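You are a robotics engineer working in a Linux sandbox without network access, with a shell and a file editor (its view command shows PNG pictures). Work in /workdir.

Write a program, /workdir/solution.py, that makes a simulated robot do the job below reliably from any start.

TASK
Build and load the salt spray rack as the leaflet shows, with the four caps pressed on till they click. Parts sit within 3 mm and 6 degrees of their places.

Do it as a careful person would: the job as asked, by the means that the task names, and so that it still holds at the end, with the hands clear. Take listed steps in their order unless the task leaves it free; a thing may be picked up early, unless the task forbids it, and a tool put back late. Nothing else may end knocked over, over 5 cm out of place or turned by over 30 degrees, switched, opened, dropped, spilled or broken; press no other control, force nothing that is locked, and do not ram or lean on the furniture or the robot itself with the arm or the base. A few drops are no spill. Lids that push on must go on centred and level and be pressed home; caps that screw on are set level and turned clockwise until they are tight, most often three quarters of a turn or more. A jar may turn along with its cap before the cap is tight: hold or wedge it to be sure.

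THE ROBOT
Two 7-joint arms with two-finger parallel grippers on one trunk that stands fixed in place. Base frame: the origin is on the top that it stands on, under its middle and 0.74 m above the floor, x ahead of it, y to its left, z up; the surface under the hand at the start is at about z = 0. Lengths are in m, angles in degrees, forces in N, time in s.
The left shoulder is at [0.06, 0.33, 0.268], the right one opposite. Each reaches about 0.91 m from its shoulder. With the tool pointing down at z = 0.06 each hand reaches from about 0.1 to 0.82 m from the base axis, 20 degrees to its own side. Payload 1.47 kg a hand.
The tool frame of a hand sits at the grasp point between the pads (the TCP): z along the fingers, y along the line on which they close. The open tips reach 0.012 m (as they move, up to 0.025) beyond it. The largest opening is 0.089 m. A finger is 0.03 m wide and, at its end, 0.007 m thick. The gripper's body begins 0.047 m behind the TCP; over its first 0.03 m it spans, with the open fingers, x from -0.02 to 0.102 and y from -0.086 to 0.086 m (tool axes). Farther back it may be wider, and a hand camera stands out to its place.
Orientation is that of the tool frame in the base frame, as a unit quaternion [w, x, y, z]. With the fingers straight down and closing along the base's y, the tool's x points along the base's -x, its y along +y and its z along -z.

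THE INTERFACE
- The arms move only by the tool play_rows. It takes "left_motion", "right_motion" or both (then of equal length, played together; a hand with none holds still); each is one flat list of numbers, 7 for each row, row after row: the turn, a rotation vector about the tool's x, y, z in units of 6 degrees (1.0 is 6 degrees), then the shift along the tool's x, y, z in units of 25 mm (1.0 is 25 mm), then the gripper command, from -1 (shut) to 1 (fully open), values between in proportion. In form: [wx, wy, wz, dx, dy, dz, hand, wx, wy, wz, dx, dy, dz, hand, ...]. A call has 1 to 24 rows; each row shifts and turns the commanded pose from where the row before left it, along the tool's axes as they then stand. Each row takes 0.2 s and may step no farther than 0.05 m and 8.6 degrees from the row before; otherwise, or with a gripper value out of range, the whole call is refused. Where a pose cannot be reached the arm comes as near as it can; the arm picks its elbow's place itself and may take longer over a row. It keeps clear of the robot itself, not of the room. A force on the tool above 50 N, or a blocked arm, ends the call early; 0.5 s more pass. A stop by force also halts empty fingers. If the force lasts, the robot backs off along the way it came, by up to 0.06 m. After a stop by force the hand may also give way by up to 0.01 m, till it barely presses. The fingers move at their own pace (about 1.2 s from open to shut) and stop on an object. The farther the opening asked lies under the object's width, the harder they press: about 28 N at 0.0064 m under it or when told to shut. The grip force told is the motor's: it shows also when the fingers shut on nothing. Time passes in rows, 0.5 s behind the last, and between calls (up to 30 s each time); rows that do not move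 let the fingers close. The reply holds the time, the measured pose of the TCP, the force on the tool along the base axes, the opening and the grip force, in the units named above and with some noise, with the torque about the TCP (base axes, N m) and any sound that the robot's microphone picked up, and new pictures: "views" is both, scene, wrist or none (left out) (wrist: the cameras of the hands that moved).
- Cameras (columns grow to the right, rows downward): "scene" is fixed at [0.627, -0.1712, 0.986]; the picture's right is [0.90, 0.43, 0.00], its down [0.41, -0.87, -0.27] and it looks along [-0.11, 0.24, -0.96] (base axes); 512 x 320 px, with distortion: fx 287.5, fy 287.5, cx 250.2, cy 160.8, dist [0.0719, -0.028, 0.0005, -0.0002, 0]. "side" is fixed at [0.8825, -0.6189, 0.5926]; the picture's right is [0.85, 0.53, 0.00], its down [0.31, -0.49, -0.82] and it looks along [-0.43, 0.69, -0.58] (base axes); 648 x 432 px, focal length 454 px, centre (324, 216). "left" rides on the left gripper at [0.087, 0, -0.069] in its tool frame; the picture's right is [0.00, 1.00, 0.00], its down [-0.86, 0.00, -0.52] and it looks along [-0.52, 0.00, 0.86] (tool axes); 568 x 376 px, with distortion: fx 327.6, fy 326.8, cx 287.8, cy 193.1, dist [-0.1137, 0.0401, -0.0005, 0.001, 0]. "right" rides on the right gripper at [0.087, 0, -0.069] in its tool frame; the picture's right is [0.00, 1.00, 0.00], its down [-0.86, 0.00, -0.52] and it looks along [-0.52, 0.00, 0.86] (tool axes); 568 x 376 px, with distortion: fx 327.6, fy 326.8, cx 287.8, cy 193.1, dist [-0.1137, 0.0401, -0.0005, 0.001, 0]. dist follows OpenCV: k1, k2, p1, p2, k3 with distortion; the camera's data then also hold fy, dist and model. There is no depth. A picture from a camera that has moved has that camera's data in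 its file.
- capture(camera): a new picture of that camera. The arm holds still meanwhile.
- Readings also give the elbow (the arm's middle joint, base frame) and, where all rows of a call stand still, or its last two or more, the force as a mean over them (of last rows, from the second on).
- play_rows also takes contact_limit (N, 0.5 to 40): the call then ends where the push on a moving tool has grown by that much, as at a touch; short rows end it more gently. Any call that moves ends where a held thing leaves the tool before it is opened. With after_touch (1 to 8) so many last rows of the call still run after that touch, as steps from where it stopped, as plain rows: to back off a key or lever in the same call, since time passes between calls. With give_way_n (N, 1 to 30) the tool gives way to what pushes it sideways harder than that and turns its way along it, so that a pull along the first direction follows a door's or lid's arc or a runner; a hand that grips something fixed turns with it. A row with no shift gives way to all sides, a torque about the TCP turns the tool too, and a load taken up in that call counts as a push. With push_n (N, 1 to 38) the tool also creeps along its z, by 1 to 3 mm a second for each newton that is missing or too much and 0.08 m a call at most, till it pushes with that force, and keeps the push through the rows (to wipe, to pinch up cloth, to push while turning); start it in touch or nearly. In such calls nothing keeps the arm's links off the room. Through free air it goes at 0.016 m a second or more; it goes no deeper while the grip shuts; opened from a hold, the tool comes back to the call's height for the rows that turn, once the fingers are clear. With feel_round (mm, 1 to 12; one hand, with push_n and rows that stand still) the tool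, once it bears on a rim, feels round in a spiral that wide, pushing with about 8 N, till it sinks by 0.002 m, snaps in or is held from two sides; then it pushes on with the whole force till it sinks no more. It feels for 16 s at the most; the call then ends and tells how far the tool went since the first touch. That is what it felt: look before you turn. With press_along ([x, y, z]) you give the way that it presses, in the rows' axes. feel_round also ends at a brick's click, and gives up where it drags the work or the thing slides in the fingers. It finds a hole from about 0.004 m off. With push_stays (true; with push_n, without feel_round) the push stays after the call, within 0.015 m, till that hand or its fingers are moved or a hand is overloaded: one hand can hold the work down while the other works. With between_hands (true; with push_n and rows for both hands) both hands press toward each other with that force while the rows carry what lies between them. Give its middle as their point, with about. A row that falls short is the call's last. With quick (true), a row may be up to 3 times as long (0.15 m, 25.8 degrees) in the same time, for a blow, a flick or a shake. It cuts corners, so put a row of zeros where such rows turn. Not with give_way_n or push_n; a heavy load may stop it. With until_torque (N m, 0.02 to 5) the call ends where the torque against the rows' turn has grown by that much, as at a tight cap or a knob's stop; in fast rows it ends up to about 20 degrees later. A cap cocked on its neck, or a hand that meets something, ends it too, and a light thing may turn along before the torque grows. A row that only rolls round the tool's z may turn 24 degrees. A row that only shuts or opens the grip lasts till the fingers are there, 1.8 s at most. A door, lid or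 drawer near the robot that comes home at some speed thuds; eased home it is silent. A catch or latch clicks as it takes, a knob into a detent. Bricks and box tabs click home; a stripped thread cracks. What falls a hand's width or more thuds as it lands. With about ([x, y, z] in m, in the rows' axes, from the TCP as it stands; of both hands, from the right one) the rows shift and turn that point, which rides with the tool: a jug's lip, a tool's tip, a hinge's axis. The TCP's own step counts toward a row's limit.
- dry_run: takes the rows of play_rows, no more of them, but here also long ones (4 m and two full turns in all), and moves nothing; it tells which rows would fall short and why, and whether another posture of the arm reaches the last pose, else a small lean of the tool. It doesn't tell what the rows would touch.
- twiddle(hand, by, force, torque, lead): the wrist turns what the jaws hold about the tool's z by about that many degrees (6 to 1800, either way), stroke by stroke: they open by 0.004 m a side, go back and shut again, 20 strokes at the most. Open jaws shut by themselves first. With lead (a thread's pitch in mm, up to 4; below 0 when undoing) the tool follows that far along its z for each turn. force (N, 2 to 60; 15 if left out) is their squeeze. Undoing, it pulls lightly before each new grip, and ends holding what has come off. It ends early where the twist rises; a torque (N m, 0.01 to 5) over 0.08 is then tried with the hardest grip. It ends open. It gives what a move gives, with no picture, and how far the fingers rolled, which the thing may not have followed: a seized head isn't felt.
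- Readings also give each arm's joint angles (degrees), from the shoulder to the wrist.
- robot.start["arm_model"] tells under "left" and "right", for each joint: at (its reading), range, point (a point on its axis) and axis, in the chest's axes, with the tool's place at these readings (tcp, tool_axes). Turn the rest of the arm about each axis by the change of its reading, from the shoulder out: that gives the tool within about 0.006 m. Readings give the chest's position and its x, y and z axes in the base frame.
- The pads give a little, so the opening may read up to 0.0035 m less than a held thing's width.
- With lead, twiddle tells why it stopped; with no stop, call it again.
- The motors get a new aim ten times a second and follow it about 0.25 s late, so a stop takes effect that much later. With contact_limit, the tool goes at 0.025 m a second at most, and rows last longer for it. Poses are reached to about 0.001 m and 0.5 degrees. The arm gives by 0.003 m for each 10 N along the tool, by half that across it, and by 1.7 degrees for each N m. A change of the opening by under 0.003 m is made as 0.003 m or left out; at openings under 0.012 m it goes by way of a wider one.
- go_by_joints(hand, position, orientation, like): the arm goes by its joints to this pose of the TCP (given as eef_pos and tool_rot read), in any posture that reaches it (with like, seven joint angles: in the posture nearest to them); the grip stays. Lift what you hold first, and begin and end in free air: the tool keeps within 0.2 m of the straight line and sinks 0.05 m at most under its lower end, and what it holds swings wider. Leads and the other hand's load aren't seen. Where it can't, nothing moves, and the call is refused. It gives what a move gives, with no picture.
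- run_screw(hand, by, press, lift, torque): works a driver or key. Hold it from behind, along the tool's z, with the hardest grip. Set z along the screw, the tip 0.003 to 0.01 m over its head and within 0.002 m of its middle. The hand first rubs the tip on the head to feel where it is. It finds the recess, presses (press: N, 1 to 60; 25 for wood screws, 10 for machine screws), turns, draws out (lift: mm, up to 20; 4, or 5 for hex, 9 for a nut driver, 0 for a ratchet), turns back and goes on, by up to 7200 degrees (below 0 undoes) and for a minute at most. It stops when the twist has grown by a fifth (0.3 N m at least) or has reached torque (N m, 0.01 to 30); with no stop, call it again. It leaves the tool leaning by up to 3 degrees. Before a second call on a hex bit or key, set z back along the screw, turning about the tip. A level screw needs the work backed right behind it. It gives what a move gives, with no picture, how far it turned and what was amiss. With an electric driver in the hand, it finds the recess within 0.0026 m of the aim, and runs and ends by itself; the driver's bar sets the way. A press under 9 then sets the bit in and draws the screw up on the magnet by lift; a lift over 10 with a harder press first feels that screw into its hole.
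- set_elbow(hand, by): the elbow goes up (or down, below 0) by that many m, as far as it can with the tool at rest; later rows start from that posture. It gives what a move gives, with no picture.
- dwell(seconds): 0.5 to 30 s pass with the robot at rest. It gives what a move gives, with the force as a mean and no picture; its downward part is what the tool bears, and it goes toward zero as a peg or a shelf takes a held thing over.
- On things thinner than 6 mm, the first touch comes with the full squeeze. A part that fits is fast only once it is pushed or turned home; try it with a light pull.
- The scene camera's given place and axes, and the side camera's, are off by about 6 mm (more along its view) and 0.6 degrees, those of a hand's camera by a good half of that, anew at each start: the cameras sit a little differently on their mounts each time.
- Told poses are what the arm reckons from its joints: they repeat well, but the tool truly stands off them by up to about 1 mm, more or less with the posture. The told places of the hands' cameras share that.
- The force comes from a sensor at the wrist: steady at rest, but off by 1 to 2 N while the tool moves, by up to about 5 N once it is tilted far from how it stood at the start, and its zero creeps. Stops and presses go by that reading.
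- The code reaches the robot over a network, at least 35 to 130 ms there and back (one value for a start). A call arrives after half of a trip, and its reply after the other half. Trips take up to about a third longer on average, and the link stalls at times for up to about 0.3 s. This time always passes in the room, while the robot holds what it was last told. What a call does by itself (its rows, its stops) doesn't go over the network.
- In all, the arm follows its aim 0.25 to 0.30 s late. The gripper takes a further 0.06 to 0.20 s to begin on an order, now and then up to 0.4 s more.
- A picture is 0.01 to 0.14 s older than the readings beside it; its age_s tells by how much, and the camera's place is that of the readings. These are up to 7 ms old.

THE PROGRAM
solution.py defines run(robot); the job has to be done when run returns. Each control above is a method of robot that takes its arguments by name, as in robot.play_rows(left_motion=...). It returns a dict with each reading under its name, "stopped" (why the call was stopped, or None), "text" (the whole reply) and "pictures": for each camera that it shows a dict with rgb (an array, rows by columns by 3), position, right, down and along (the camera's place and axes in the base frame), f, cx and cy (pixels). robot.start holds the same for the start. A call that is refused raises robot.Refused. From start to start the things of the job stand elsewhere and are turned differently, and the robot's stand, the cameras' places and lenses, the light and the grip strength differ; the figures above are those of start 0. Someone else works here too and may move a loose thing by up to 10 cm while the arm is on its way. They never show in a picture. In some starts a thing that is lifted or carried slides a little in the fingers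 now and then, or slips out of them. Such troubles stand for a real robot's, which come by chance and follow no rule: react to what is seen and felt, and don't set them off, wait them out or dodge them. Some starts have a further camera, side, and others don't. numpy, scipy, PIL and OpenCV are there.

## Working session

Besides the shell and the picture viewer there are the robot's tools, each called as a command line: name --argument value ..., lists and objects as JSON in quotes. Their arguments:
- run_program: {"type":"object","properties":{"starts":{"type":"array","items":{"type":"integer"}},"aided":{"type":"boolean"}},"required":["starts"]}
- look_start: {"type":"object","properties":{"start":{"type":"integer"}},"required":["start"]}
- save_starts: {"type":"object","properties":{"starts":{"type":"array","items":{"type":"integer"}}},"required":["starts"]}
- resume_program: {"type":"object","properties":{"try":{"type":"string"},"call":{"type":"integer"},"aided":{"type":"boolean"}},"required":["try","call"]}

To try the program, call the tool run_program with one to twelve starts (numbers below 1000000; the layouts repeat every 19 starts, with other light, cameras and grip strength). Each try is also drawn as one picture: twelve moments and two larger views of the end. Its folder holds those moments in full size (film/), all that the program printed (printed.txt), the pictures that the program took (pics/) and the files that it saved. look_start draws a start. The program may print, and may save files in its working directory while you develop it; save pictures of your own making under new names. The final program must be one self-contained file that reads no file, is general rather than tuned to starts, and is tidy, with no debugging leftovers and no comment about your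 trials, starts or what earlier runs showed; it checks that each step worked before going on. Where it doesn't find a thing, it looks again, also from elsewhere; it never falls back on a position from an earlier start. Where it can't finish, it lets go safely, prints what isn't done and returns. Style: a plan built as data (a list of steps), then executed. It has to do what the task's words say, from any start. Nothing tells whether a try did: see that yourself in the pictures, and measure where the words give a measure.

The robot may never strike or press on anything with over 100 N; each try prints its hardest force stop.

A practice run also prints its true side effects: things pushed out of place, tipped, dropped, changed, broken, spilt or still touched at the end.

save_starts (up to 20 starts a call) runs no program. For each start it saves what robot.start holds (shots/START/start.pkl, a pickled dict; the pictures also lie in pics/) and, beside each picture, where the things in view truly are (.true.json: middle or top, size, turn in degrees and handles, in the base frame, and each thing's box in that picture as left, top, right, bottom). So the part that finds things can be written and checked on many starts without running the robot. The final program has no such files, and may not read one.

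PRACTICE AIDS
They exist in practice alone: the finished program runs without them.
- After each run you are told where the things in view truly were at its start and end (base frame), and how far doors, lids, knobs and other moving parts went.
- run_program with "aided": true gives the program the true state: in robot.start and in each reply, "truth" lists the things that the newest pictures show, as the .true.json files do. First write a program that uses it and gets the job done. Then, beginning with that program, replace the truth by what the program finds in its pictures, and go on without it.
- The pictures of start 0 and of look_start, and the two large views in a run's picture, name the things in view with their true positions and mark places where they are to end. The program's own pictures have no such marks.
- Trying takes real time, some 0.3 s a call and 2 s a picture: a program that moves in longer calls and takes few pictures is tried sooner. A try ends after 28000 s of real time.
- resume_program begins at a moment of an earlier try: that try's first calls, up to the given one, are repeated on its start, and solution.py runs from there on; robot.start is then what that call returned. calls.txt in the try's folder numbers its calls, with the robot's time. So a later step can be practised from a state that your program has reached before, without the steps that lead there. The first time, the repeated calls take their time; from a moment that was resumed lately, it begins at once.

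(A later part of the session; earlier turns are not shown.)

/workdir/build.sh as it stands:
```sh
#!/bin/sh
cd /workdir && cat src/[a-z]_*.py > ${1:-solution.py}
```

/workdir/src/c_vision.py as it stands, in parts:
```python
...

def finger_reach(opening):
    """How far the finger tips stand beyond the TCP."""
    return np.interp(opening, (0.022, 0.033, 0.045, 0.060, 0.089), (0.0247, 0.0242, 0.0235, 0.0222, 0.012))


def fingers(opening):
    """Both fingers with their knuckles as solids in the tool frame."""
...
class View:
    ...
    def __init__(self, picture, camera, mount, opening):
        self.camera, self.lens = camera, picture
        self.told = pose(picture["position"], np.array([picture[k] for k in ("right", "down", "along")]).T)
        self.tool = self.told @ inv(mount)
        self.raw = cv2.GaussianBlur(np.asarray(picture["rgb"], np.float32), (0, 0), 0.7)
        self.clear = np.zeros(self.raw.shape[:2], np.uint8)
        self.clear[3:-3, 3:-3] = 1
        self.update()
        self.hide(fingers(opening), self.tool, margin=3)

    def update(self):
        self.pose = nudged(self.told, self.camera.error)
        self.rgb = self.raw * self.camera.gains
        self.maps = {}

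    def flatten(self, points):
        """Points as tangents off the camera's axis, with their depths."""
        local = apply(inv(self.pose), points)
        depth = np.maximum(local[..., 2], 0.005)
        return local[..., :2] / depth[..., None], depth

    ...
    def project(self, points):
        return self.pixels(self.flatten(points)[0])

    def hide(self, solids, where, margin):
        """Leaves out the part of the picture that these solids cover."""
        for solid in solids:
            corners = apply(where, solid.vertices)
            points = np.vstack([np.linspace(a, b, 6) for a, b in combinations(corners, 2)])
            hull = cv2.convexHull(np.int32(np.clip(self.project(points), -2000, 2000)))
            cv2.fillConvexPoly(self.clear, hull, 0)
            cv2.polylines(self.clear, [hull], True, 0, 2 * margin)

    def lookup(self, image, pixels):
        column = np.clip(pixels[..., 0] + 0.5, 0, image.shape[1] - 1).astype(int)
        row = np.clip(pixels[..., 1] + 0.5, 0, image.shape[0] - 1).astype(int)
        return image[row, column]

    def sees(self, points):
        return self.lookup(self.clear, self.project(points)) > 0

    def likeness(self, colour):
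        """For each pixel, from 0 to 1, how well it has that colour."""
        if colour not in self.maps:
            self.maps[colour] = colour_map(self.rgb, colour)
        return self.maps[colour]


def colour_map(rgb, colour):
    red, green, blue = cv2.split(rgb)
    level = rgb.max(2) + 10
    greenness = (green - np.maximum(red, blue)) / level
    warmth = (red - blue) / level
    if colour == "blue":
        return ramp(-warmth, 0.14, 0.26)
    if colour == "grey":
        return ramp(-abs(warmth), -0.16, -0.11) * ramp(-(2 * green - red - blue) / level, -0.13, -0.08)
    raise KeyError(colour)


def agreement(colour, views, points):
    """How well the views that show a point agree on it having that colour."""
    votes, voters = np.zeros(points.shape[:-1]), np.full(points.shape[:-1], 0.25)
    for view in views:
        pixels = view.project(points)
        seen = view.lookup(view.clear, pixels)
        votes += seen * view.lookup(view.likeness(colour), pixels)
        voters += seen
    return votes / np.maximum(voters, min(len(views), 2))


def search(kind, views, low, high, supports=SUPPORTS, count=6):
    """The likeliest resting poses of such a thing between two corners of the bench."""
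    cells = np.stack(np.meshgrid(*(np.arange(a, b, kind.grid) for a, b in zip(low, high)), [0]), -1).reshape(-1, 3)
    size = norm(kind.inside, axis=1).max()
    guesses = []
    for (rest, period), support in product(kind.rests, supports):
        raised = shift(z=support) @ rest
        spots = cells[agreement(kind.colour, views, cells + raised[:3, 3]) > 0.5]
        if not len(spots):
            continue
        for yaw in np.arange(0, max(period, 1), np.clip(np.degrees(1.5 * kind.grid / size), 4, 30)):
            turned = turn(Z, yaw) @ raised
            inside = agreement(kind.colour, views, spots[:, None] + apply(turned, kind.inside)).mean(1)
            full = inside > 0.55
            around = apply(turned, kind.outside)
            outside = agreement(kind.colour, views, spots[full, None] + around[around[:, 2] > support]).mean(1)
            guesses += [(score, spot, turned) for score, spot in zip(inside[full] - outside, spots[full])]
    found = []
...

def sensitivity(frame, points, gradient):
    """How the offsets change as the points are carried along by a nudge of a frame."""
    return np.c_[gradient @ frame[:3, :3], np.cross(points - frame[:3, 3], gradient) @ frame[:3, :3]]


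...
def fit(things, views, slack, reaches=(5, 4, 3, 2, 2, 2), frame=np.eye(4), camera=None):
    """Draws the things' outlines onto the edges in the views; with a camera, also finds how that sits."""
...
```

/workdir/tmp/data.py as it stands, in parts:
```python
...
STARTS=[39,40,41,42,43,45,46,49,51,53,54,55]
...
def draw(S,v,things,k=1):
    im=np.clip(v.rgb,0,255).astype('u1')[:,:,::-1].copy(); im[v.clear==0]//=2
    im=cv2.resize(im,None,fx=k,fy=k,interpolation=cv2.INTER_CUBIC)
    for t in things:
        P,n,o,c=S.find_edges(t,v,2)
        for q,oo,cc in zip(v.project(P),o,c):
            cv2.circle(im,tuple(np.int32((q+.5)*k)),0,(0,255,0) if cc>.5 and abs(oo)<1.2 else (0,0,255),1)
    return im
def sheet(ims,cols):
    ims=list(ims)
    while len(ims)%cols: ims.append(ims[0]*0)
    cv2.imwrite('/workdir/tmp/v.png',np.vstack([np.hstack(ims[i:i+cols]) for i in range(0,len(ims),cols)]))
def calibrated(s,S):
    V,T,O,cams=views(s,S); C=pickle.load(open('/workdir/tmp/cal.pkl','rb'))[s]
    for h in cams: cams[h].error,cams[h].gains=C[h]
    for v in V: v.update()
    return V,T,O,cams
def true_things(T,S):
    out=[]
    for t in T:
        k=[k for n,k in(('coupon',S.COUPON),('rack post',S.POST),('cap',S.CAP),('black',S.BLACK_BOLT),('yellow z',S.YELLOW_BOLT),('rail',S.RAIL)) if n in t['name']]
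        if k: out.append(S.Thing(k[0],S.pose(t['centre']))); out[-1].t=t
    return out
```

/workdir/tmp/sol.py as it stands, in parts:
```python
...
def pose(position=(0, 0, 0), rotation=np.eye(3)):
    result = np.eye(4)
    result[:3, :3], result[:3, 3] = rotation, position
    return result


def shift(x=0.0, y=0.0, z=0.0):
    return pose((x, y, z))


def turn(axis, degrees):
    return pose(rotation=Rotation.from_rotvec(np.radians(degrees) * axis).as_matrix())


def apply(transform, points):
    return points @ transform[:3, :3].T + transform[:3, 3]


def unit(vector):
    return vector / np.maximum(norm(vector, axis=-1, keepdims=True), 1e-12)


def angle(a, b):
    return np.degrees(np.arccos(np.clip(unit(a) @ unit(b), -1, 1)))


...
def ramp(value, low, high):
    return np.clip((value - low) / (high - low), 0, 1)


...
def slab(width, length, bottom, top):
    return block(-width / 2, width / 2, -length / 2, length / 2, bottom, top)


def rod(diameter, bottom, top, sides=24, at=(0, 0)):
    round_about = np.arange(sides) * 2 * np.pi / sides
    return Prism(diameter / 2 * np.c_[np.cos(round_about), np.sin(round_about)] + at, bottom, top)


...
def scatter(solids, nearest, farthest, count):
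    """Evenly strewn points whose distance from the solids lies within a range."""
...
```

View /workdir/tmp/v.png

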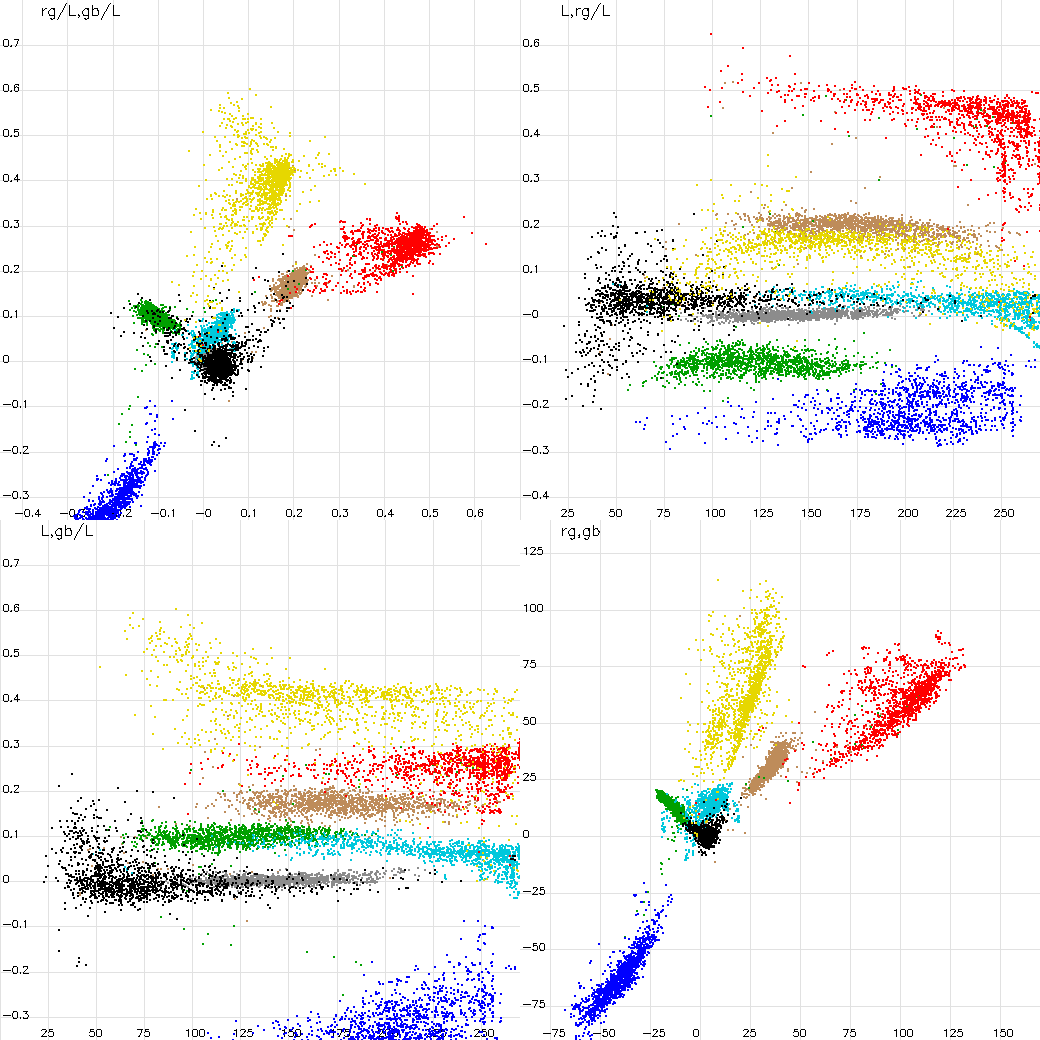

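```bash
cd /workdir && cat > src/b_parts.py <<'E'

# --------------------------------------------------------------------- parts

MAT_TOP = 0.010
BASE_TOP = 0.034
SUPPORTS = (0.0, MAT_TOP, 0.018, 0.028, BASE_TOP)
POST_HOLES = [(x, y) for x in (-0.045, 0.045) for y in (-0.095, 0.095)]
ON_ITS_SIDE = turn(Y, 90)
UPSIDE_DOWN = turn(X, 180)

# Mixes of red, green and blue that are higher inside an outline than outside.
ANY, LIGHT, DARK, STEELY = (0, 0, 0), (0.4, 0.3, 0.3), (-0.4, -0.3, -0.3), (0, 0, 1)
BLUE, NOT_BLUE, ORANGE, YELLOW = (-1, 0, 1), (1, 0, -1), (1, -1, 0), (0, 1, -1)


class Rest:
    """A way to lie or stand: the pose over the support, the turn that repeats it and what shows of it."""

    def __init__(self, where, period, colour, solids, grid=0.003):
        self.pose, self.period, self.colour, self.grid = where, period, colour, grid
        self.inside = apply(where, np.vstack([solid.probes(-0.8 * grid) for solid in solids]))
        around = np.vstack([solid.probes(1.3 * grid) for solid in solids])
        around = apply(where, around[distance(solids, around) > grid / 2])
        self.outside = around[around[:, 2] > 0]


@dataclass(eq=False)
class Kind:
    """A sort of thing, in a frame at its middle whose z is up once it is built in."""
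    name: str
    tint: tuple
    solids: list
    rests: list
    marks: list = field(default_factory=list)      # flat shapes on its top, each with its tint

    def __post_init__(self):
        self.skin = scatter(self.solids, -0.001, 0.001, 1500)


def base_kind():
    solids = [slab(0.130, 0.240, -0.012, 0.012)]
    holes = [(rod(0.0125, 0.012, 0.012, at=at), DARK) for at in POST_HOLES]
    return Kind("base", ANY, solids, [Rest(shift(z=0.012), 180, "grey", solids, 0.008)], holes)


def rail_kind():
    solids = [slab(0.034, 0.230, -0.005, 0.005)]
    holes = [(rod(size, 0.005, 0.005, at=(0, side * y)), NOT_BLUE)
             for size, y in ((0.013, 0.095), (0.0175, 0.045)) for side in (-1, 1)]
    rests = [Rest(where, 180, "blue", solids, 0.005) for where in (shift(z=0.005), shift(z=0.017) @ ON_ITS_SIDE)]
    return Kind("rail", BLUE, solids, rests, holes)


def post_kind():
    solids = [rod(0.012, -0.048, -0.034), rod(0.022, -0.034, 0.026), rod(0.012, 0.026, 0.048)]
    rests = [Rest(shift(z=0.048), 0, "white", solids), Rest(shift(z=0.011) @ ON_ITS_SIDE, 360, "white", solids)]
    return Kind("post", ANY, solids, rests, [(rod(0.012, 0.048, 0.048), LIGHT)])


def cap_kind():
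    solids = [rod(0.022, -0.0085, 0.0085)]
    rests = [Rest(shift(z=0.0085), 0, "orange", solids), Rest(shift(z=0.011) @ ON_ITS_SIDE, 180, "orange", solids)]
    return Kind("cap", ORANGE, solids, rests)


def bolt_kind(colour, tint):
    solids = [rod(0.016, -0.030, 0.020), rod(0.0277, 0.020, 0.030, sides=6)]
    rests = [Rest(shift(z=0.030), 60, colour, solids), Rest(shift(z=0.030) @ UPSIDE_DOWN, 60, colour, solids),
             Rest(shift(z=0.0102) @ turn(Y, 85) @ turn(Z, 30), 360, colour, solids)]
    return Kind(colour + " bolt", tint, solids, rests)


def coupon_kind():
    """Its faces mirror what is around, so a standing one is known by its bright top edge."""
    solids, edge = [slab(0.003, 0.050, -0.035, 0.035)], slab(0.003, 0.050, 0.035, 0.035)
    rests = [Rest(shift(z=0.035), 180, "streak", [edge], 0.002),
             Rest(shift(z=0.0015) @ ON_ITS_SIDE, 180, "grey", solids, 0.004)]
    return Kind("coupon", ANY, solids, rests, [(edge, STEELY)])


def leaflet_kind():
    solids = [slab(0.004, 0.420, -0.150, 0.150)]
    return Kind("leaflet", LIGHT, solids, [Rest(shift(z=0.1325) @ turn(Y, -28), 360, "white", solids, 0.012)])


BASE, RAIL, POST, CAP, COUPON, LEAFLET = base_kind(), rail_kind(), post_kind(), cap_kind(), coupon_kind(), leaflet_kind()
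BLACK_BOLT, YELLOW_BOLT = bolt_kind("black", DARK), bolt_kind("yellow", YELLOW)


@dataclass(eq=False)
class Thing:
    kind: Kind
    pose: np.ndarray
    score: float = 0.0

    @property
    def position(self):
        return self.pose[:3, 3]

    @property
    def axis(self):
        return self.pose[:3, 2]

    def distance(self, points):
        return distance(self.kind.solids, apply(inv(self.pose), points))

E
python3 - <<'E'
c=open('/workdir/src/c_vision.py').read()
def cut(a,b,new):
    global c
    i=c.index(a); j=c.index(b,i) if b else len(c); c=c[:i]+new+c[j:]
cut('TINTS =','def finger_reach','')
cut('        self.clear = np.zeros','    def update','''        self.update()
        self.cover = np.ones(self.raw.shape[:2], np.float32)
        self.cover[3:-3, 3:-3] = -1
        for solid in fingers(opening):
            self.paint(apply(self.tool, solid.vertices), 1)
        self.bare = self.cover.copy()

''')
cut('    def hide(','    def lookup','''    def paint(self, corners, height):
        """Notes that all below that height is hidden where the picture shows this solid."""
        if len(corners) == 8:
            corners = np.vstack([np.linspace(a, b, 8) for a, b in combinations(corners, 2)])
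        hull = cv2.convexHull(np.int32(np.clip(self.project(corners), -2000, 2000)))
        cv2.fillConvexPoly(self.cover, hull, height)
        cv2.polylines(self.cover, [hull], True, height, 5)

    def allow_for(self, things):
        """From now on, leaves out what these things may hide."""
        solids = [apply(thing.pose, solid.vertices) for thing in things for solid in thing.kind.solids]
        self.cover = np.full_like(self.bare, -1)
        for corners in sorted(solids, key=lambda corners: corners[:, 2].max()):
            self.paint(corners, corners[:, 2].max() - 0.002)
        self.cover = np.maximum(self.cover, self.bare)

''')
cut('    def sees','    def likeness','''    def sees(self, points):
        return self.lookup(self.cover, self.project(points)) < points[..., 2]

''')
cut('def colour_map','def sensitivity','''def colour_map(rgb, colour):
    red, green, blue = cv2.split(rgb)
    level = np.maximum(np.maximum(red, green), blue) + 10
    redness, yellowness = (red - green) / level, (green - blue) / level
    neutral = ramp(redness, -0.07, -0.03) * ramp(redness, 0.15, 0.10) * ramp(yellowness, -0.14, -0.08)
    maps = {
        "blue": lambda: ramp(redness + yellowness, -0.14, -0.26),
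        "orange": lambda: ramp(redness, 0.24, 0.32),
        "yellow": lambda: ramp(yellowness - 0.6 * np.maximum(redness, 0), 0.13, 0.20),
        "green": lambda: ramp(redness, -0.03, -0.06) * ramp(yellowness, 0.02, 0.05) * ramp(yellowness, 0.2, 0.16),
        "grey": lambda: ramp(abs(redness + yellowness), 0.16, 0.11) * ramp(yellowness - redness, 0.13, 0.08),
        "white": lambda: neutral * ramp(yellowness + level / 5000, 0.045, 0.07) * ramp(level, 90, 120),
        "black": lambda: np.maximum(neutral * ramp(level, 130, 90), ramp(level, 60, 45)),
        "streak": lambda: ramp(cv2.morphologyEx(blue, cv2.MORPH_TOPHAT, np.ones((11, 11))), 8, 26)}
    return maps[colour]()


def agreement(colour, views, points):
    """How well the views that show a point agree on it having that colour."""
    votes, voters = np.zeros(points.shape[:-1]), np.full(points.shape[:-1], 0.1)
    for view in views:
        pixels = view.project(points)
        seen = view.lookup(view.cover, pixels) < points[..., 2]
        votes += seen * view.lookup(view.likeness(colour), pixels)
        voters += seen
    return votes / np.maximum(voters, min(len(views), 1.5))


def search(kind, rest, views, area, supports, count):
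    """The likeliest poses of things that rest in this way within an area of the bench."""
    cells = np.stack(np.meshgrid(*(np.arange(a, b, rest.grid) for a, b in zip(*area)), [0]), -1).reshape(-1, 3)
    middle = rest.inside.mean(0)
    size = norm((rest.inside - middle)[:, :2], axis=1).max()
    guesses = []
    for support in supports:
        spots = cells + support * Z
        spots = spots[agreement(rest.colour, views, spots + middle) > 0.5]
        for yaw in np.arange(0, max(rest.period, 1), np.clip(np.degrees(1.5 * rest.grid / size), 4, 30)):
            turned = turn(Z, yaw)
            likely = spots[agreement(rest.colour, views, spots[:, None] + apply(turned, rest.inside[::7])).mean(1) > 0.55]
            inside, outside = (agreement(rest.colour, views, likely[:, None] + apply(turned, probes)).mean(1)
                               for probes in (rest.inside, rest.outside))
            guesses += [(score, spot, turned) for score, spot in zip(inside - outside, likely) if score > 0.2]
    found = []
    for score, spot, turned in sorted(guesses, key=lambda guess: -guess[0]):
        thing = Thing(kind, pose(spot) @ turned @ rest.pose, score)
        if all(other.distance(thing.position[None])[0] > 0.008 for other in found):
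            found.append(thing)
        if len(found) == count:
            break
    return found


def outline(thing, view):
    """Points in sight on a thing's outline and around its marks, with their outward normals and tints."""
    kind, focal = thing.kind, view.lens["f"]
    facing = (view.pose[:3, 3] - thing.position) @ thing.axis > 0
    shapes = [(solid, kind.tint) for solid in kind.solids] + (kind.marks if facing else [])
    hulls, loops, result = [], [], []
    for solid, _ in shapes:
        vertices = apply(thing.pose, solid.vertices)
        flat = view.flatten(vertices)[0] * focal
        order = cv2.convexHull(np.float32(flat), returnPoints=False).ravel()
        after = np.roll(order, -1)
        lengths = norm(flat[after] - flat[order], axis=1)
        normals = unit(flat[after] - flat[order])[:, ::-1] * (1, -1)
        ends = np.cumsum(lengths)
        count = int(np.clip(ends[-1] / 2.5, 12, 100))
        stations = (np.arange(count) + 0.5) * ends[-1] / count
        side = np.searchsorted(ends, stations)
        share = ((ends[side] - stations) / lengths[side])[:, None]
        hulls.append((normals, (normals * flat[order]).sum(1)))
        loops.append((vertices[order[side]] * share + vertices[after[side]] * (1 - share), normals[side]))
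    for index, (points, normals) in enumerate(loops):
        keep = view.sees(points)
        if index < len(kind.solids):
            flat = view.flatten(points)[0] * focal
            for sides, offsets in hulls[:index] + hulls[index + 1:]:
                keep &= (flat @ sides.T - offsets).max(1) > 1
        result.append((points[keep], normals[keep], np.tile(shapes[index][1], (keep.sum(), 1))))
    return [np.vstack(column) for column in zip(*result)]


def find_edges(thing, view, reach):
    """For the outline's points: how many pixels outward the picture has the edge, and how clear that is."""
    points, normals, tints = outline(thing, view)
    if not len(points):
        return points, normals, np.zeros(0), np.zeros(0)
    steps = np.arange(-reach - 1, reach + 1.01, 0.5)
    across = view.flatten(points)[0][:, None] + normals[:, None] * steps[:, None] / view.lens["f"]
    profile = cv2.remap(view.rgb, np.float32(view.pixels(across)), None, cv2.INTER_CUBIC)
    slope = profile[:, :-2] - profile[:, 2:]
    strength = np.where(tints.any(1)[:, None], (slope * tints[:, None]).sum(2), norm(slope, axis=2) / np.sqrt(3))
    steps, rows = steps[2:-2], np.arange(len(points))
    before, here, after = strength[:, :-2], strength[:, 1:-1], strength[:, 2:]
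    peaks = here * (here >= before) * (here > after) * np.exp(-(steps / reach) ** 2)
    best = peaks.argmax(1)
    before, here, after = before[rows, best], here[rows, best], after[rows, best]
    offsets = steps[best] + 0.25 * (after - before) / np.maximum(2 * here - before - after, 1e-6)
    clarity = ramp(here, 2, 8) * (peaks[rows, best] > 0)
    return points, normals, np.where(clarity > 0, offsets, 0), clarity


''')
c=c.rstrip('\n')+'''


RESTING = (5, 5, 1, 0.5, 0.5, 15)
LOOSE = (5, 5, 5, 10, 10, 15)


def detect(kind, views, area, supports=SUPPORTS, count=4):
    """All that looks like this kind of thing within an area, the best likeness first."""
    found = []
    for rest in kind.rests:
        for guess in search(kind, rest, views, area, supports, count):
            tries = [Thing(kind, guess.pose), Thing(kind, guess.pose)]
            for thing, slack in zip(tries, (RESTING, LOOSE)):
                fit([thing], views, slack, np.array((1.7, 1.3, 1, 0.7, 0.5, 0.5)) * rest.grid / 0.001 + 0.5)
            thing = tries[int(tries[1].score > tries[0].score + 0.1)]
            probes = [apply(thing.pose @ inv(rest.pose), points) for points in (rest.inside, rest.outside)]
            inside, outside = (agreement(rest.colour, views, points).mean() for points in probes)
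            thing.detail = (guess.score, thing.score, inside, outside, thing is tries[1])
            thing.score *= ramp(inside - outside, 0, 0.5)
            found.append(thing)
    distinct = []
    for thing in sorted(found, key=lambda thing: -thing.score):
        skin = apply(thing.pose, kind.skin[:200])
        if all(other.distance(skin).min() > -0.002 and norm(other.position - thing.position) > 0.012 for other in distinct):
            distinct.append(thing)
    return distinct

'''
open('/workdir/src/c_vision.py','w').write(c)
E
./build.sh tmp/sol.py; sed -i 's/im\[v.clear==0\]\/\/=2/im[v.cover>.5]\/\/=2/' tmp/data.py
cat > tmp/t3.py <<'E'
from data import *
import sol as S,time
np.set_printoptions(precision=1,suppress=True,linewidth=200)
def fmt(t,TT):
    c=[u for u in TT if u.kind is t.kind]; u=min(c,key=lambda u:np.linalg.norm(u.position-t.position)); d=(t.position-u.position)*1e3
    tilt=S.angle(t.axis,S.Z); ok=np.linalg.norm(d)<4 and (abs(tilt-u.t['tilt'])<10 or t.kind is S.CAP and abs(180-tilt-u.t['tilt'])<10)
    return f"{t.score:.2f}" if ok else f"[X{t.score:.2f} {(t.position*1e3).round()} t{tilt:.0f} {np.round(np.array(t.detail,float)*100)}]" if t.score>.35 else 'x'
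for s in [int(a) for a in sys.argv[1:]] or STARTS:
    V,T,O,cams=calibrated(s,S); TT=true_things(T,S)
    sv=[v for v in V if v.tag=='survey']; t0=time.time()
    known=[S.Thing(k,S.pose(O+p)) for k,p in((S.BASE,(0,0,.022)),(S.RAIL,(.113,0,.023)),(S.RAIL,(.175,0,.023)))]
    for v in sv: v.allow_for(known)
    L=S.detect(S.LEAFLET,sv,((.1,-.3),(.45,.3)),(0,),1)
    lt=[t for t in T if 'leaflet' in t['name']][0]
    print(s,'leaf',(L[0].position-lt['centre'])*1e3,np.degrees(np.arctan2(L[0].pose[1,0],L[0].pose[0,0])).round(1),lt['yaw']-90,S.angle(L[0].axis,S.Z).round(1),np.round(np.array(L[0].detail,float)*100),end=' ')
    known+=L[:1]
    for k,n in((S.POST,4),(S.CAP,4),(S.YELLOW_BOLT,2),(S.BLACK_BOLT,2),(S.COUPON,1)):
        for v in sv: v.allow_for(known)
        F=S.detect(k,sv,((.15,-.55),(.8,.5)),(0,.01),n+1)
        print('|',k.name[:3],*[fmt(t,TT) for t in F[:n+1]],end=' ')
        known+=[t for t in F[:n] if t.score>.4]
    print('%.0fs'%(time.time()-t0))
E
python3 tmp/t3.py 39 40 41 42 43 45 > tmp/o1.txt & python3 tmp/t3.py 46 49 51 53 54 55 > tmp/o2.txt; wait; cat tmp/o1.txt tmp/o2.txt
```

```text
39 leaf [22.6  2.2  2.7] 2.6 2.0 29.4 [42. 77. 55. 10.  0.] | pos 0.42 0.40 0.40 0.37 x | cap [X0.97 [ 679. -315.    8.] t0 [64. 97. 97. 30.  0.]] 0.83 0.81 0.70 | yel 0.62 0.54 x | bla 0.77 0.62 x | cou 0.69 x 37s
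40 leaf [21.6  1.7  1.8] 0.8 1.0 29.3 [42. 67. 53. 11.  0.] | pos 0.45 0.43 0.41 0.33 x | cap 0.93 0.86 0.79 0.46 | yel 0.40 x x | bla 0.74 0.67 | cou 0.66 x 30sTraceback (most recent call last):
  File "/workdir/tmp/t3.py", line 14, in <module>
    lt=[t for t in T if 'leaflet' in t['name']][0]
       ~~~~~~~~~~~~~~~~~~~~~~~~~~~~~~~~~~~~~~~~^^^
IndexError: list index out of range
Traceback (most recent call last):
  File "/workdir/tmp/t3.py", line 14, in <module>
    lt=[t for t in T if 'leaflet' in t['name']][0]
       ~~~~~~~~~~~~~~~~~~~~~~~~~~~~~~~~~~~~~~~~^^^
IndexError: list index out of range
```

```bash
cd /workdir && sed -i 's/shift(z=0.1325) @ turn(Y, -28)/shift(z=0.132) @ turn(Y, -29.5)/' src/b_parts.py && ./build.sh tmp/sol.py && python3 - <<'E'
s=open('tmp/t3.py').read()
s=s.replace("    lt=[t for t in T if 'leaflet' in t['name']][0]\n","")
s=s.replace("(L[0].position-lt['centre'])*1e3,","((L[0].position-O)*1e3).round(),").replace("lt['yaw']-90,","").replace("np.round(np.array(L[0].detail,float)*100),end","round(L[0].score,2),end")
open('tmp/t3.py','w').write(s)
E
export OMP_NUM_THREADS=1 OPENBLAS_NUM_THREADS=1; python3 tmp/t3.py 41 42 43 45 46 > tmp/o1.txt & OMP_NUM_THREADS=1 python3 tmp/t3.py 49 51 53 54 55 > tmp/o2.txt; wait; cat tmp/o1.txt tmp/o2.txt
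```

```text
41 leaf [-174.   -9.  136.] -1.0 29.4 0.6 | pos 0.40 0.35 0.30 0.26 x | cap [X0.70 [ 612. -247.   19.] t0 [59. 70. 84. 30.  0.]] 0.59 0.59 0.52 | yel 0.58 0.28 x | bla 0.55 [X0.49 [787. 475.  10.] t85 [37. 70. 60. 26.  0.]] 0.42 | cou 0.70 x 95s
42 leaf [-178.  -43.  132.] 2.9 29.9 0.42 | pos 0.37 0.37 0.35 0.34 x | cap 0.94 0.91 0.90 [X0.53 [ 663. -298.   16.] t0 [50. 57. 94. 47.  0.]] | yel 0.38 0.32 x | bla 0.79 0.65 x | cou 0.56 x 69s
43 leaf [-49.   5. 133.] -178.8 28.8 0.17 | pos 0.42 0.40 0.39 0.37 x | cap 0.99 0.98 0.98 0.87 | yel 0.69 0.62 x | bla 0.95 0.79 x | cou 0.71 x 107s
45 leaf [-41.  30. 128.] -179.0 29.0 0.13 | pos 0.32 0.29 0.26 0.26 x | cap 0.84 0.83 0.69 0.56 | yel 0.51 0.39 x | bla 0.69 0.68 x | cou x x 111s
46 leaf [-130.  135.  133.] -153.4 28.5 0.1 | pos x 0.25 x x 0.21 | cap 0.92 0.91 0.91 0.64 [X0.54 [182. -22.  21.] t90 [43. 67. 67. 26.  0.]] | yel 0.72 0.41 x | bla 0.81 0.72 x | cou 0.72 x 109s
49 leaf [-184.  -25.  134.] -1.2 29.4 0.62 | pos 0.36 0.36 0.34 x x | cap 0.90 0.88 0.79 0.78 | yel 0.55 0.39 x | bla 0.70 0.62 x | cou 0.73 [X0.42 [168.  53.   1.] t90 [43. 51. 69. 28.  0.]] 35s
51 leaf [-51.  -9. 133.] -177.7 28.1 0.23 | pos 0.43 0.37 x x x | cap 0.98 0.96 0.93 x | yel 0.51 0.34 x | bla 0.80 0.77 x | cou x x 101s
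53 leaf [-44.   9. 134.] -178.6 28.6 0.1 | pos 0.33 x 0.20 x x | cap 0.99 0.97 0.84 0.72 | yel 0.48 0.31 x | bla 0.78 0.70 x | cou x x 91s
54 leaf [-51.  25. 131.] -178.6 28.4 0.14 | pos 0.41 0.40 [X0.37 [ 455. -280.   53.] t0 [28. 75. 98. 73.  0.]] 0.36 x | cap 0.98 0.93 0.92 0.61 | yel 0.63 0.57 x | bla 0.88 0.68 x | cou 0.70 x 124s
55 leaf [-176.   22.  136.] -0.9 29.4 0.76 | pos 0.50 0.47 0.46 0.43 x | cap 1.00 1.00 0.99 0.97 | yel 0.66 0.64 x | bla 0.82 0.48 x | cou 0.71 x 34s
```

```bash
cd /workdir && python3 - <<'E'
c=open('/workdir/src/c_vision.py').read()
c=c.replace('''        spots = spots[agreement(rest.colour, views, spots + middle) > 0.5]
''','''        spots = spots[agreement(rest.colour, views, spots + middle) > 0.5]
        spots = spots[agreement(rest.colour, views, spots[:, None] + ring).mean(1) < 0.6]
''')
c=c.replace('''    guesses = []
    for support in supports:''','''    ring = rod(2 * size + 0.015, *[rest.inside[:, 2].max()] * 2, sides=8).vertices
    guesses = []
    for support in supports:''')
c=c.replace('''        if all(other.distance(thing.position[None])[0] > 0.008 for other in found):''','''        if all(other.distance(apply(thing.pose, kind.skin[:30])).mean() > 3 * rest.grid for other in found):''')
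c=c.replace('''            probes = [apply(thing.pose @ inv(rest.pose), points) for points in (rest.inside, rest.outside)]
            inside, outside = (agreement(rest.colour, views, points).mean() for points in probes)
''','''            inside = agreement(rest.colour, views, apply(thing.pose @ inv(rest.pose), rest.inside)).mean()
            outside = spill(thing, rest.colour, views)
''')
c=c.replace("ramp(inside - outside, 0, 0.5)","ramp(inside - outside, 0.1, 0.6)")
c=c.replace('''RESTING = ''','''def spill(thing, colour, views):
    """How much of what lies just outside a thing's outline has that colour too."""
    samples = [0]
    for view in views:
        points, normals, _ = outline(Thing(replace(thing.kind, marks=[]), thing.pose), view)
        beyond = view.pixels(view.flatten(points)[0] + 4 * normals / view.lens["f"])
        samples += list(view.lookup(view.likeness(colour), beyond))
    return np.mean(samples)


RESTING = ''')
c=c.replace("replace(thing.kind, marks=[]), thing.pose), view)","thing.kind, thing.pose), view, marks=False)").replace("outline(Thing(thing.kind, thing.pose), view, marks=False)","outline(thing, view, marks=False)")
c=c.replace("def outline(thing, view):","def outline(thing, view, marks=True):").replace("(kind.marks if facing else [])","(kind.marks if marks and facing else [])")
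c=c.replace('''        "black": lambda''','''        "paper": lambda: cv2.morphologyEx(maps["white"]() * ramp(level, 130, 160), cv2.MORPH_CLOSE, np.ones((25, 25))),
        "black": lambda''')
open('/workdir/src/c_vision.py','w').write(c)
b=open('/workdir/src/b_parts.py').read()
b=b.replace('360, "white", solids, 0.012','360, "paper", [slab(0.004, 0.420, -0.150, 0)], 0.012')
open('/workdir/src/b_parts.py','w').write(b)
E
./build.sh tmp/sol.py; sed -i 's/(0,),1)$/(0,),3)/' tmp/t3.py
export OMP_NUM_THREADS=1 OPENBLAS_NUM_THREADS=1; python3 tmp/t3.py 39 40 41 42 43 45 > tmp/o1.txt & python3 tmp/t3.py 46 49 51 53 54 55 > tmp/o2.txt; wait; cat tmp/o1.txt tmp/o2.txt
```

```text
39 leaf [-181.   -4.  136.] 2.6 29.7 0.7 | pos 0.71 0.71 0.66 0.65 x | cap [X0.97 [ 679. -315.    8.] t0 [64. 97. 97.  0.  0.]] 0.86 0.83 0.70 | yel 0.70 0.64 x | bla 0.92 0.65 x | cou 0.69 x 27s
40 leaf [-173.   10.  135.] 0.7 29.7 0.59 | pos 0.83 0.82 0.77 0.69 x | cap 0.93 0.86 0.79 0.56 | yel 0.50 x x | bla 0.80 0.72 | cou 0.59 x 22s
41 leaf [-174.   -9.  136.] -1.1 29.4 0.75 | pos 0.67 0.64 0.56 0.54 x | cap 0.86 [X0.70 [ 612. -247.   19.] t0 [59. 70. 84. 15.  0.]] 0.59 [X0.57 [ 613. -373.   11.] t15 [ 49.  57.  96.   3. 100.]] | yel 0.59 0.35 x | bla 0.65 [X0.59 [788. 475.  10.] t85 [35. 68. 60.  6.  0.]] 0.49 | cou 0.70 x 66s
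42 leaf [-176.  -43.  134.] 1.7 30.0 0.39 | pos 0.71 0.68 0.67 0.66 x | cap 0.94 0.91 0.90 0.66 | yel 0.40 0.38 x | bla 0.79 0.65 x | cou 0.33 x 45s
43 leaf [-189.   -9.  136.] 0.0 29.4 0.44 | pos 0.85 0.83 0.78 x x | cap 0.99 0.98 0.98 0.87 | yel 0.76 0.69 x | bla 0.95 0.81 x | cou 0.70 x 29s
45 leaf [-183.   28.  132.] 3.3 30.4 0.33 | pos 0.62 0.54 0.49 x x | cap 0.94 0.83 0.75 0.67 | yel 0.52 0.51 x | bla 0.74 0.70 x | cou x x 20s
46 leaf [-242.  109.  136.] -92.7 28.9 0.0 | pos 0.76 0.69 0.43 [X0.36 [281. 210.  11.] t90 [33. 43. 94. 42.  0.]] x | cap 0.92 0.91 0.91 0.79 | yel 0.80 0.54 x | bla 0.81 0.78 x | cou 0.72 x 66s
49 leaf [-187.  -26.  131.] 0.4 29.9 0.46 | pos 0.77 0.74 0.73 x x | cap 0.93 0.90 0.88 0.79 | yel 0.64 0.45 x | bla 0.70 0.66 x | cou 0.57 [X0.50 [180.  63.   5.] t88 [ 40.  57.  78.  25. 100.]] 24s
51 leaf [-191.  -11.  135.] 2.7 28.9 0.33 | pos 0.85 0.83 0.81 0.79 x | cap 0.98 0.96 0.96 [X0.46 [ 382. -366.   16.] t0 [47. 46. 76.  4.  0.]] | yel 0.73 0.44 x | bla 0.80 0.80 x | cou 0.50 [X0.41 [ 304. -521.   45.] t0 [44. 45. 72. 17.  0.]] 28s
53 leaf [-187.   -6.  135.] 0.5 29.1 0.37 | pos 0.73 0.45 x x x | cap 0.99 0.97 0.88 0.86 | yel 0.65 0.47 x | bla 0.77 0.72 x | cou 0.42 x 37s
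54 leaf [-189.   17.  136.] 0.4 29.6 0.38 | pos 0.85 0.80 0.80 0.79 x | cap 0.98 0.93 0.92 0.74 | yel 0.75 0.69 x | bla 0.88 0.82 | cou 0.71 x 27s
55 leaf [-176.   22.  136.] -0.9 29.5 0.85 | pos 0.85 0.82 0.79 0.79 x | cap 1.00 1.00 0.99 0.97 | yel 0.74 0.74 x | bla 0.85 0.65 x | cou 0.69 x 26s
```

```bash
cd /workdir && cat > tmp/t4.py <<'E'
from data import *
import sol as S
ims=[]
for s in (46,53):
    V,T,O,cams=calibrated(s,S); sv=[v for v in V if v.tag=='survey']
    L=S.Thing(S.LEAFLET,S.pose(O+[-.187,-.006,0])@S.LEAFLET.rests[0].pose)
    for i in (1,4,5,12):
        v=sv[i]; ims.append(cv2.resize(draw(S,v,[L]),None,fx=.7,fy=.7))
    for i in (1,4,5,12):
        v=sv[i]; ims.append(cv2.resize(np.uint8(255*np.dstack([v.likeness('paper'),v.likeness('white'),v.likeness('white')])),None,fx=.7,fy=.7))
sheet(ims,4)
E
python3 tmp/t4.py
```

```text
(no output)
```

View /workdir/tmp/v.png

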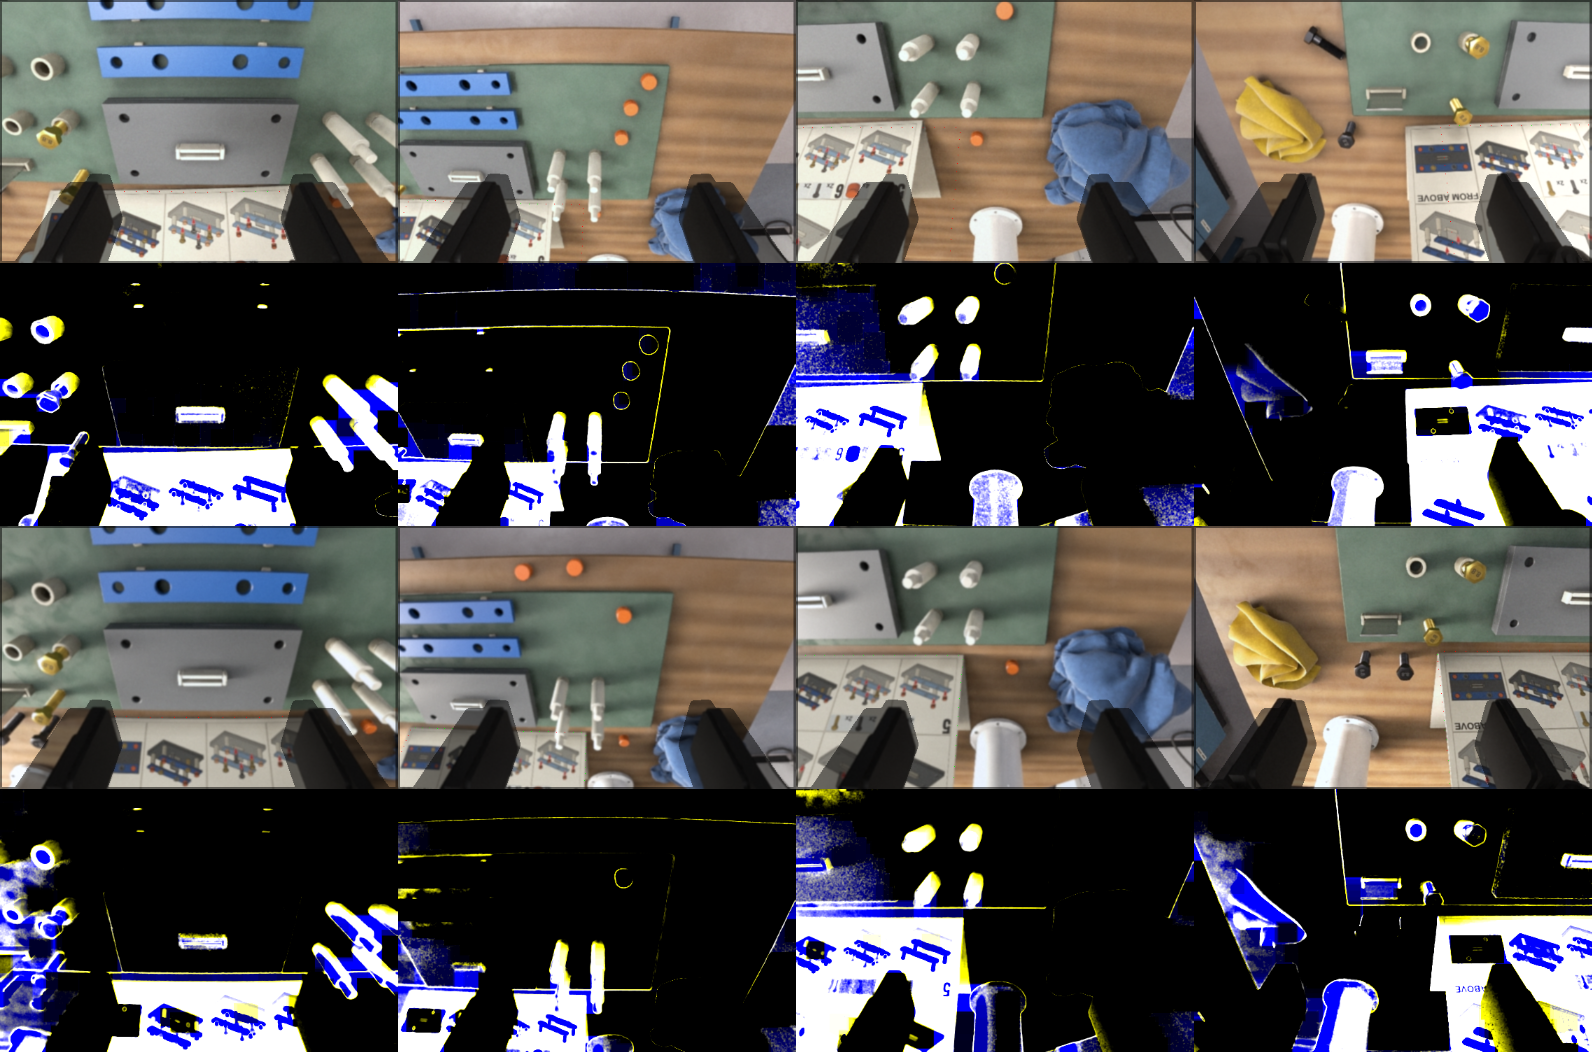

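```bash
cd /workdir && python3 - <<'E'
c=open('/workdir/src/c_vision.py').read()
c=c.replace('''"white": lambda: neutral * ramp(yellowness + level / 5000, 0.045, 0.07) * ramp(level, 90, 120),''','''"white": lambda: neutral * ramp(level, 90, 120) * (0.4 + 0.6 * ramp(yellowness + level / 5000, 0.04, 0.06)),''')
c=c.replace('''cv2.morphologyEx(maps["white"]() * ramp(level, 130, 160), cv2.MORPH_CLOSE, np.ones((25, 25))),''','''ramp(cv2.medianBlur(np.uint8(255 * maps["white"]()), 21), 100, 180),''')
c=c.replace("if score > 0.2]","if score > 0.1]")
c=c.replace('''            tries = [Thing(kind, guess.pose), Thing(kind, guess.pose)]
            for thing, slack in zip(tries, (RESTING, LOOSE)):
                fit([thing], views, slack, np.array((1.7, 1.3, 1, 0.7, 0.5, 0.5)) * rest.grid / 0.001 + 0.5)
            thing = tries[int(tries[1].score > tries[0].score + 0.1)]
''','''            near = [view for view in views if view.sees(apply(guess.pose, kind.skin[:50])).any()]
            reaches = np.linspace(2000 * rest.grid, 2, 7)
            thing, leaning = Thing(kind, guess.pose), Thing(kind, guess.pose)
            fit([thing], near, RESTING, reaches)
            if thing.score < 0.8:
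                fit([leaning], near, LOOSE, reaches)
            if leaning.score > thing.score + 0.1:
                thing = leaning
''').replace("thing is tries[1]","thing is leaning")
open('/workdir/src/c_vision.py','w').write(c)
b=open('/workdir/src/b_parts.py').read()
b=b.replace('''        around = apply(where, around[distance(solids, around) > grid / 2])
        self.outside = around[around[:, 2] > 0]
''','''        self.outside = apply(where, around[distance(solids, around) > grid / 2])
''')
open('/workdir/src/b_parts.py','w').write(b)
E
./build.sh tmp/sol.py; sed -i 's/(0,.01),n+1)/(0,.01),2*n+1)/' tmp/t3.py
export OMP_NUM_THREADS=1 OPENBLAS_NUM_THREADS=1; python3 tmp/t3.py 39 40 41 42 43 45 > tmp/o1.txt & python3 tmp/t3.py 46 49 51 53 54 55 > tmp/o2.txt; wait; cat tmp/o1.txt tmp/o2.txt
```

```text
39 leaf [-209.   12.  133.] -48.8 29.2 0.0 | pos 0.76 0.73 0.67 0.65 [X0.38 [277. 148.  10.] t90 [28. 46. 95. 44.  0.]] | cap [X0.97 [ 679. -315.    8.] t0 [56. 97. 97.  0.  0.]] 0.87 0.85 0.73 | yel 0.65 0.62 x | bla 0.93 0.64 x | cou 0.68 x 62s
40 leaf [-199.   96.  132.] 53.0 30.6 0.0 | pos 0.81 0.81 0.81 [X0.65 [ 475. -179.   51.] t0 [31. 65. 98. 20.  0.]] x | cap 0.92 0.89 0.78 0.58 | yel 0.49 x x | bla 0.79 0.73 x | cou 0.61 x 75s
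41 leaf [-210.   66.  134.] 53.9 32.3 0.0 | pos 0.66 0.65 0.59 0.58 x | cap 0.89 [X0.68 [ 612. -247.   20.] t0 [51. 68. 84. 15.  0.]] 0.63 0.57 | yel 0.58 0.36 x | bla 0.66 [X0.59 [788. 475.  10.] t85 [33. 69. 60.  7.  0.]] 0.49 | cou 0.69 x 144s
42 leaf [-196.  108.  132.] 53.4 31.9 0.0 | pos 0.74 0.74 0.68 [X0.54 [ 474. -180.   51.] t1 [31. 54. 96. 20.  0.]] x | cap 0.94 0.93 0.92 0.67 | yel 0.40 0.39 x | bla 0.79 0.58 x | cou 0.34 x 94s
43 leaf [-296.  279.  133.] -7.2 29.9 0.0 | pos 0.85 0.84 [X0.69 [ 475. -280.   51.] t0 [29. 69. 99. 19.  0.]] x x | cap 0.99 0.98 0.97 0.87 | yel 0.78 0.70 x | bla 0.95 0.80 x | cou 0.64 x 64s
45 leaf [-304. -259.  132.] 7.6 29.5 0.0 | pos 0.68 0.63 0.63 0.58 x | cap 0.93 0.80 0.75 0.69 | yel 0.54 0.48 x | bla 0.78 0.72 x | cou x x 51s
46 leaf [-206.   21.  132.] 74.6 30.4 0.0 | pos 0.77 0.76 0.76 0.72 x | cap 0.95 0.93 0.90 0.89 [X0.70 [183. -22.  21.] t90 [39. 70. 67.  0.  0.]] | yel 0.76 0.54 x | bla 0.83 0.79 x | cou 0.74 [X0.49 [300.  21.  45.] t0 [54. 49. 93. 31.  0.]] 75s
49 leaf [-204.  -68.  132.] -53.1 28.6 0.0 | pos 0.77 0.74 0.73 0.73 x | cap 0.93 0.93 0.91 0.89 | yel 0.64 0.46 x | bla 0.73 0.70 x | cou 0.55 x 70s
51 leaf [-210.  -71.  132.] -45.7 29.7 0.0 | pos 0.85 0.84 0.82 0.82 x | cap 0.97 0.97 0.96 [X0.49 [ 385. -365.   13.] t96 [ 26.  49.  77.  11. 100.]] x | yel 0.70 0.45 x | bla 0.81 0.80 x | cou 0.48 x 65s
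53 leaf [-197.  -71.  134.] -52.3 28.3 0.0 | pos 0.73 0.72 0.72 0.58 x | cap 0.96 0.96 0.91 0.84 | yel 0.65 0.46 x | bla 0.76 0.72 x | cou [X0.70 [ 166. -212.   45.] t0 [53. 70. 94. 11.  0.]] [X0.67 [ 179. -202.   45.] t0 [47. 67. 84. 12.  0.]] 70s
54 leaf [-213. -100.  133.] -55.3 29.1 0.0 | pos 0.83 0.81 0.80 [X0.68 [ 525. -280.   52.] t0 [30. 68. 99. 19.  0.]] x | cap 0.98 0.94 0.91 0.73 | yel 0.77 0.70 x | bla 0.88 0.83 x | cou 0.72 [X0.49 [ 402. -257.   46.] t4 [ 45.  54.  64.   8. 100.]] 130s
55 leaf [-206.  -10.  133.] -66.0 29.1 0.0 | pos 0.85 0.82 0.81 0.78 x | cap 1.00 1.00 0.98 0.98 | yel 0.77 0.75 x | bla 0.85 0.70 x | cou 0.69 x 70s
```

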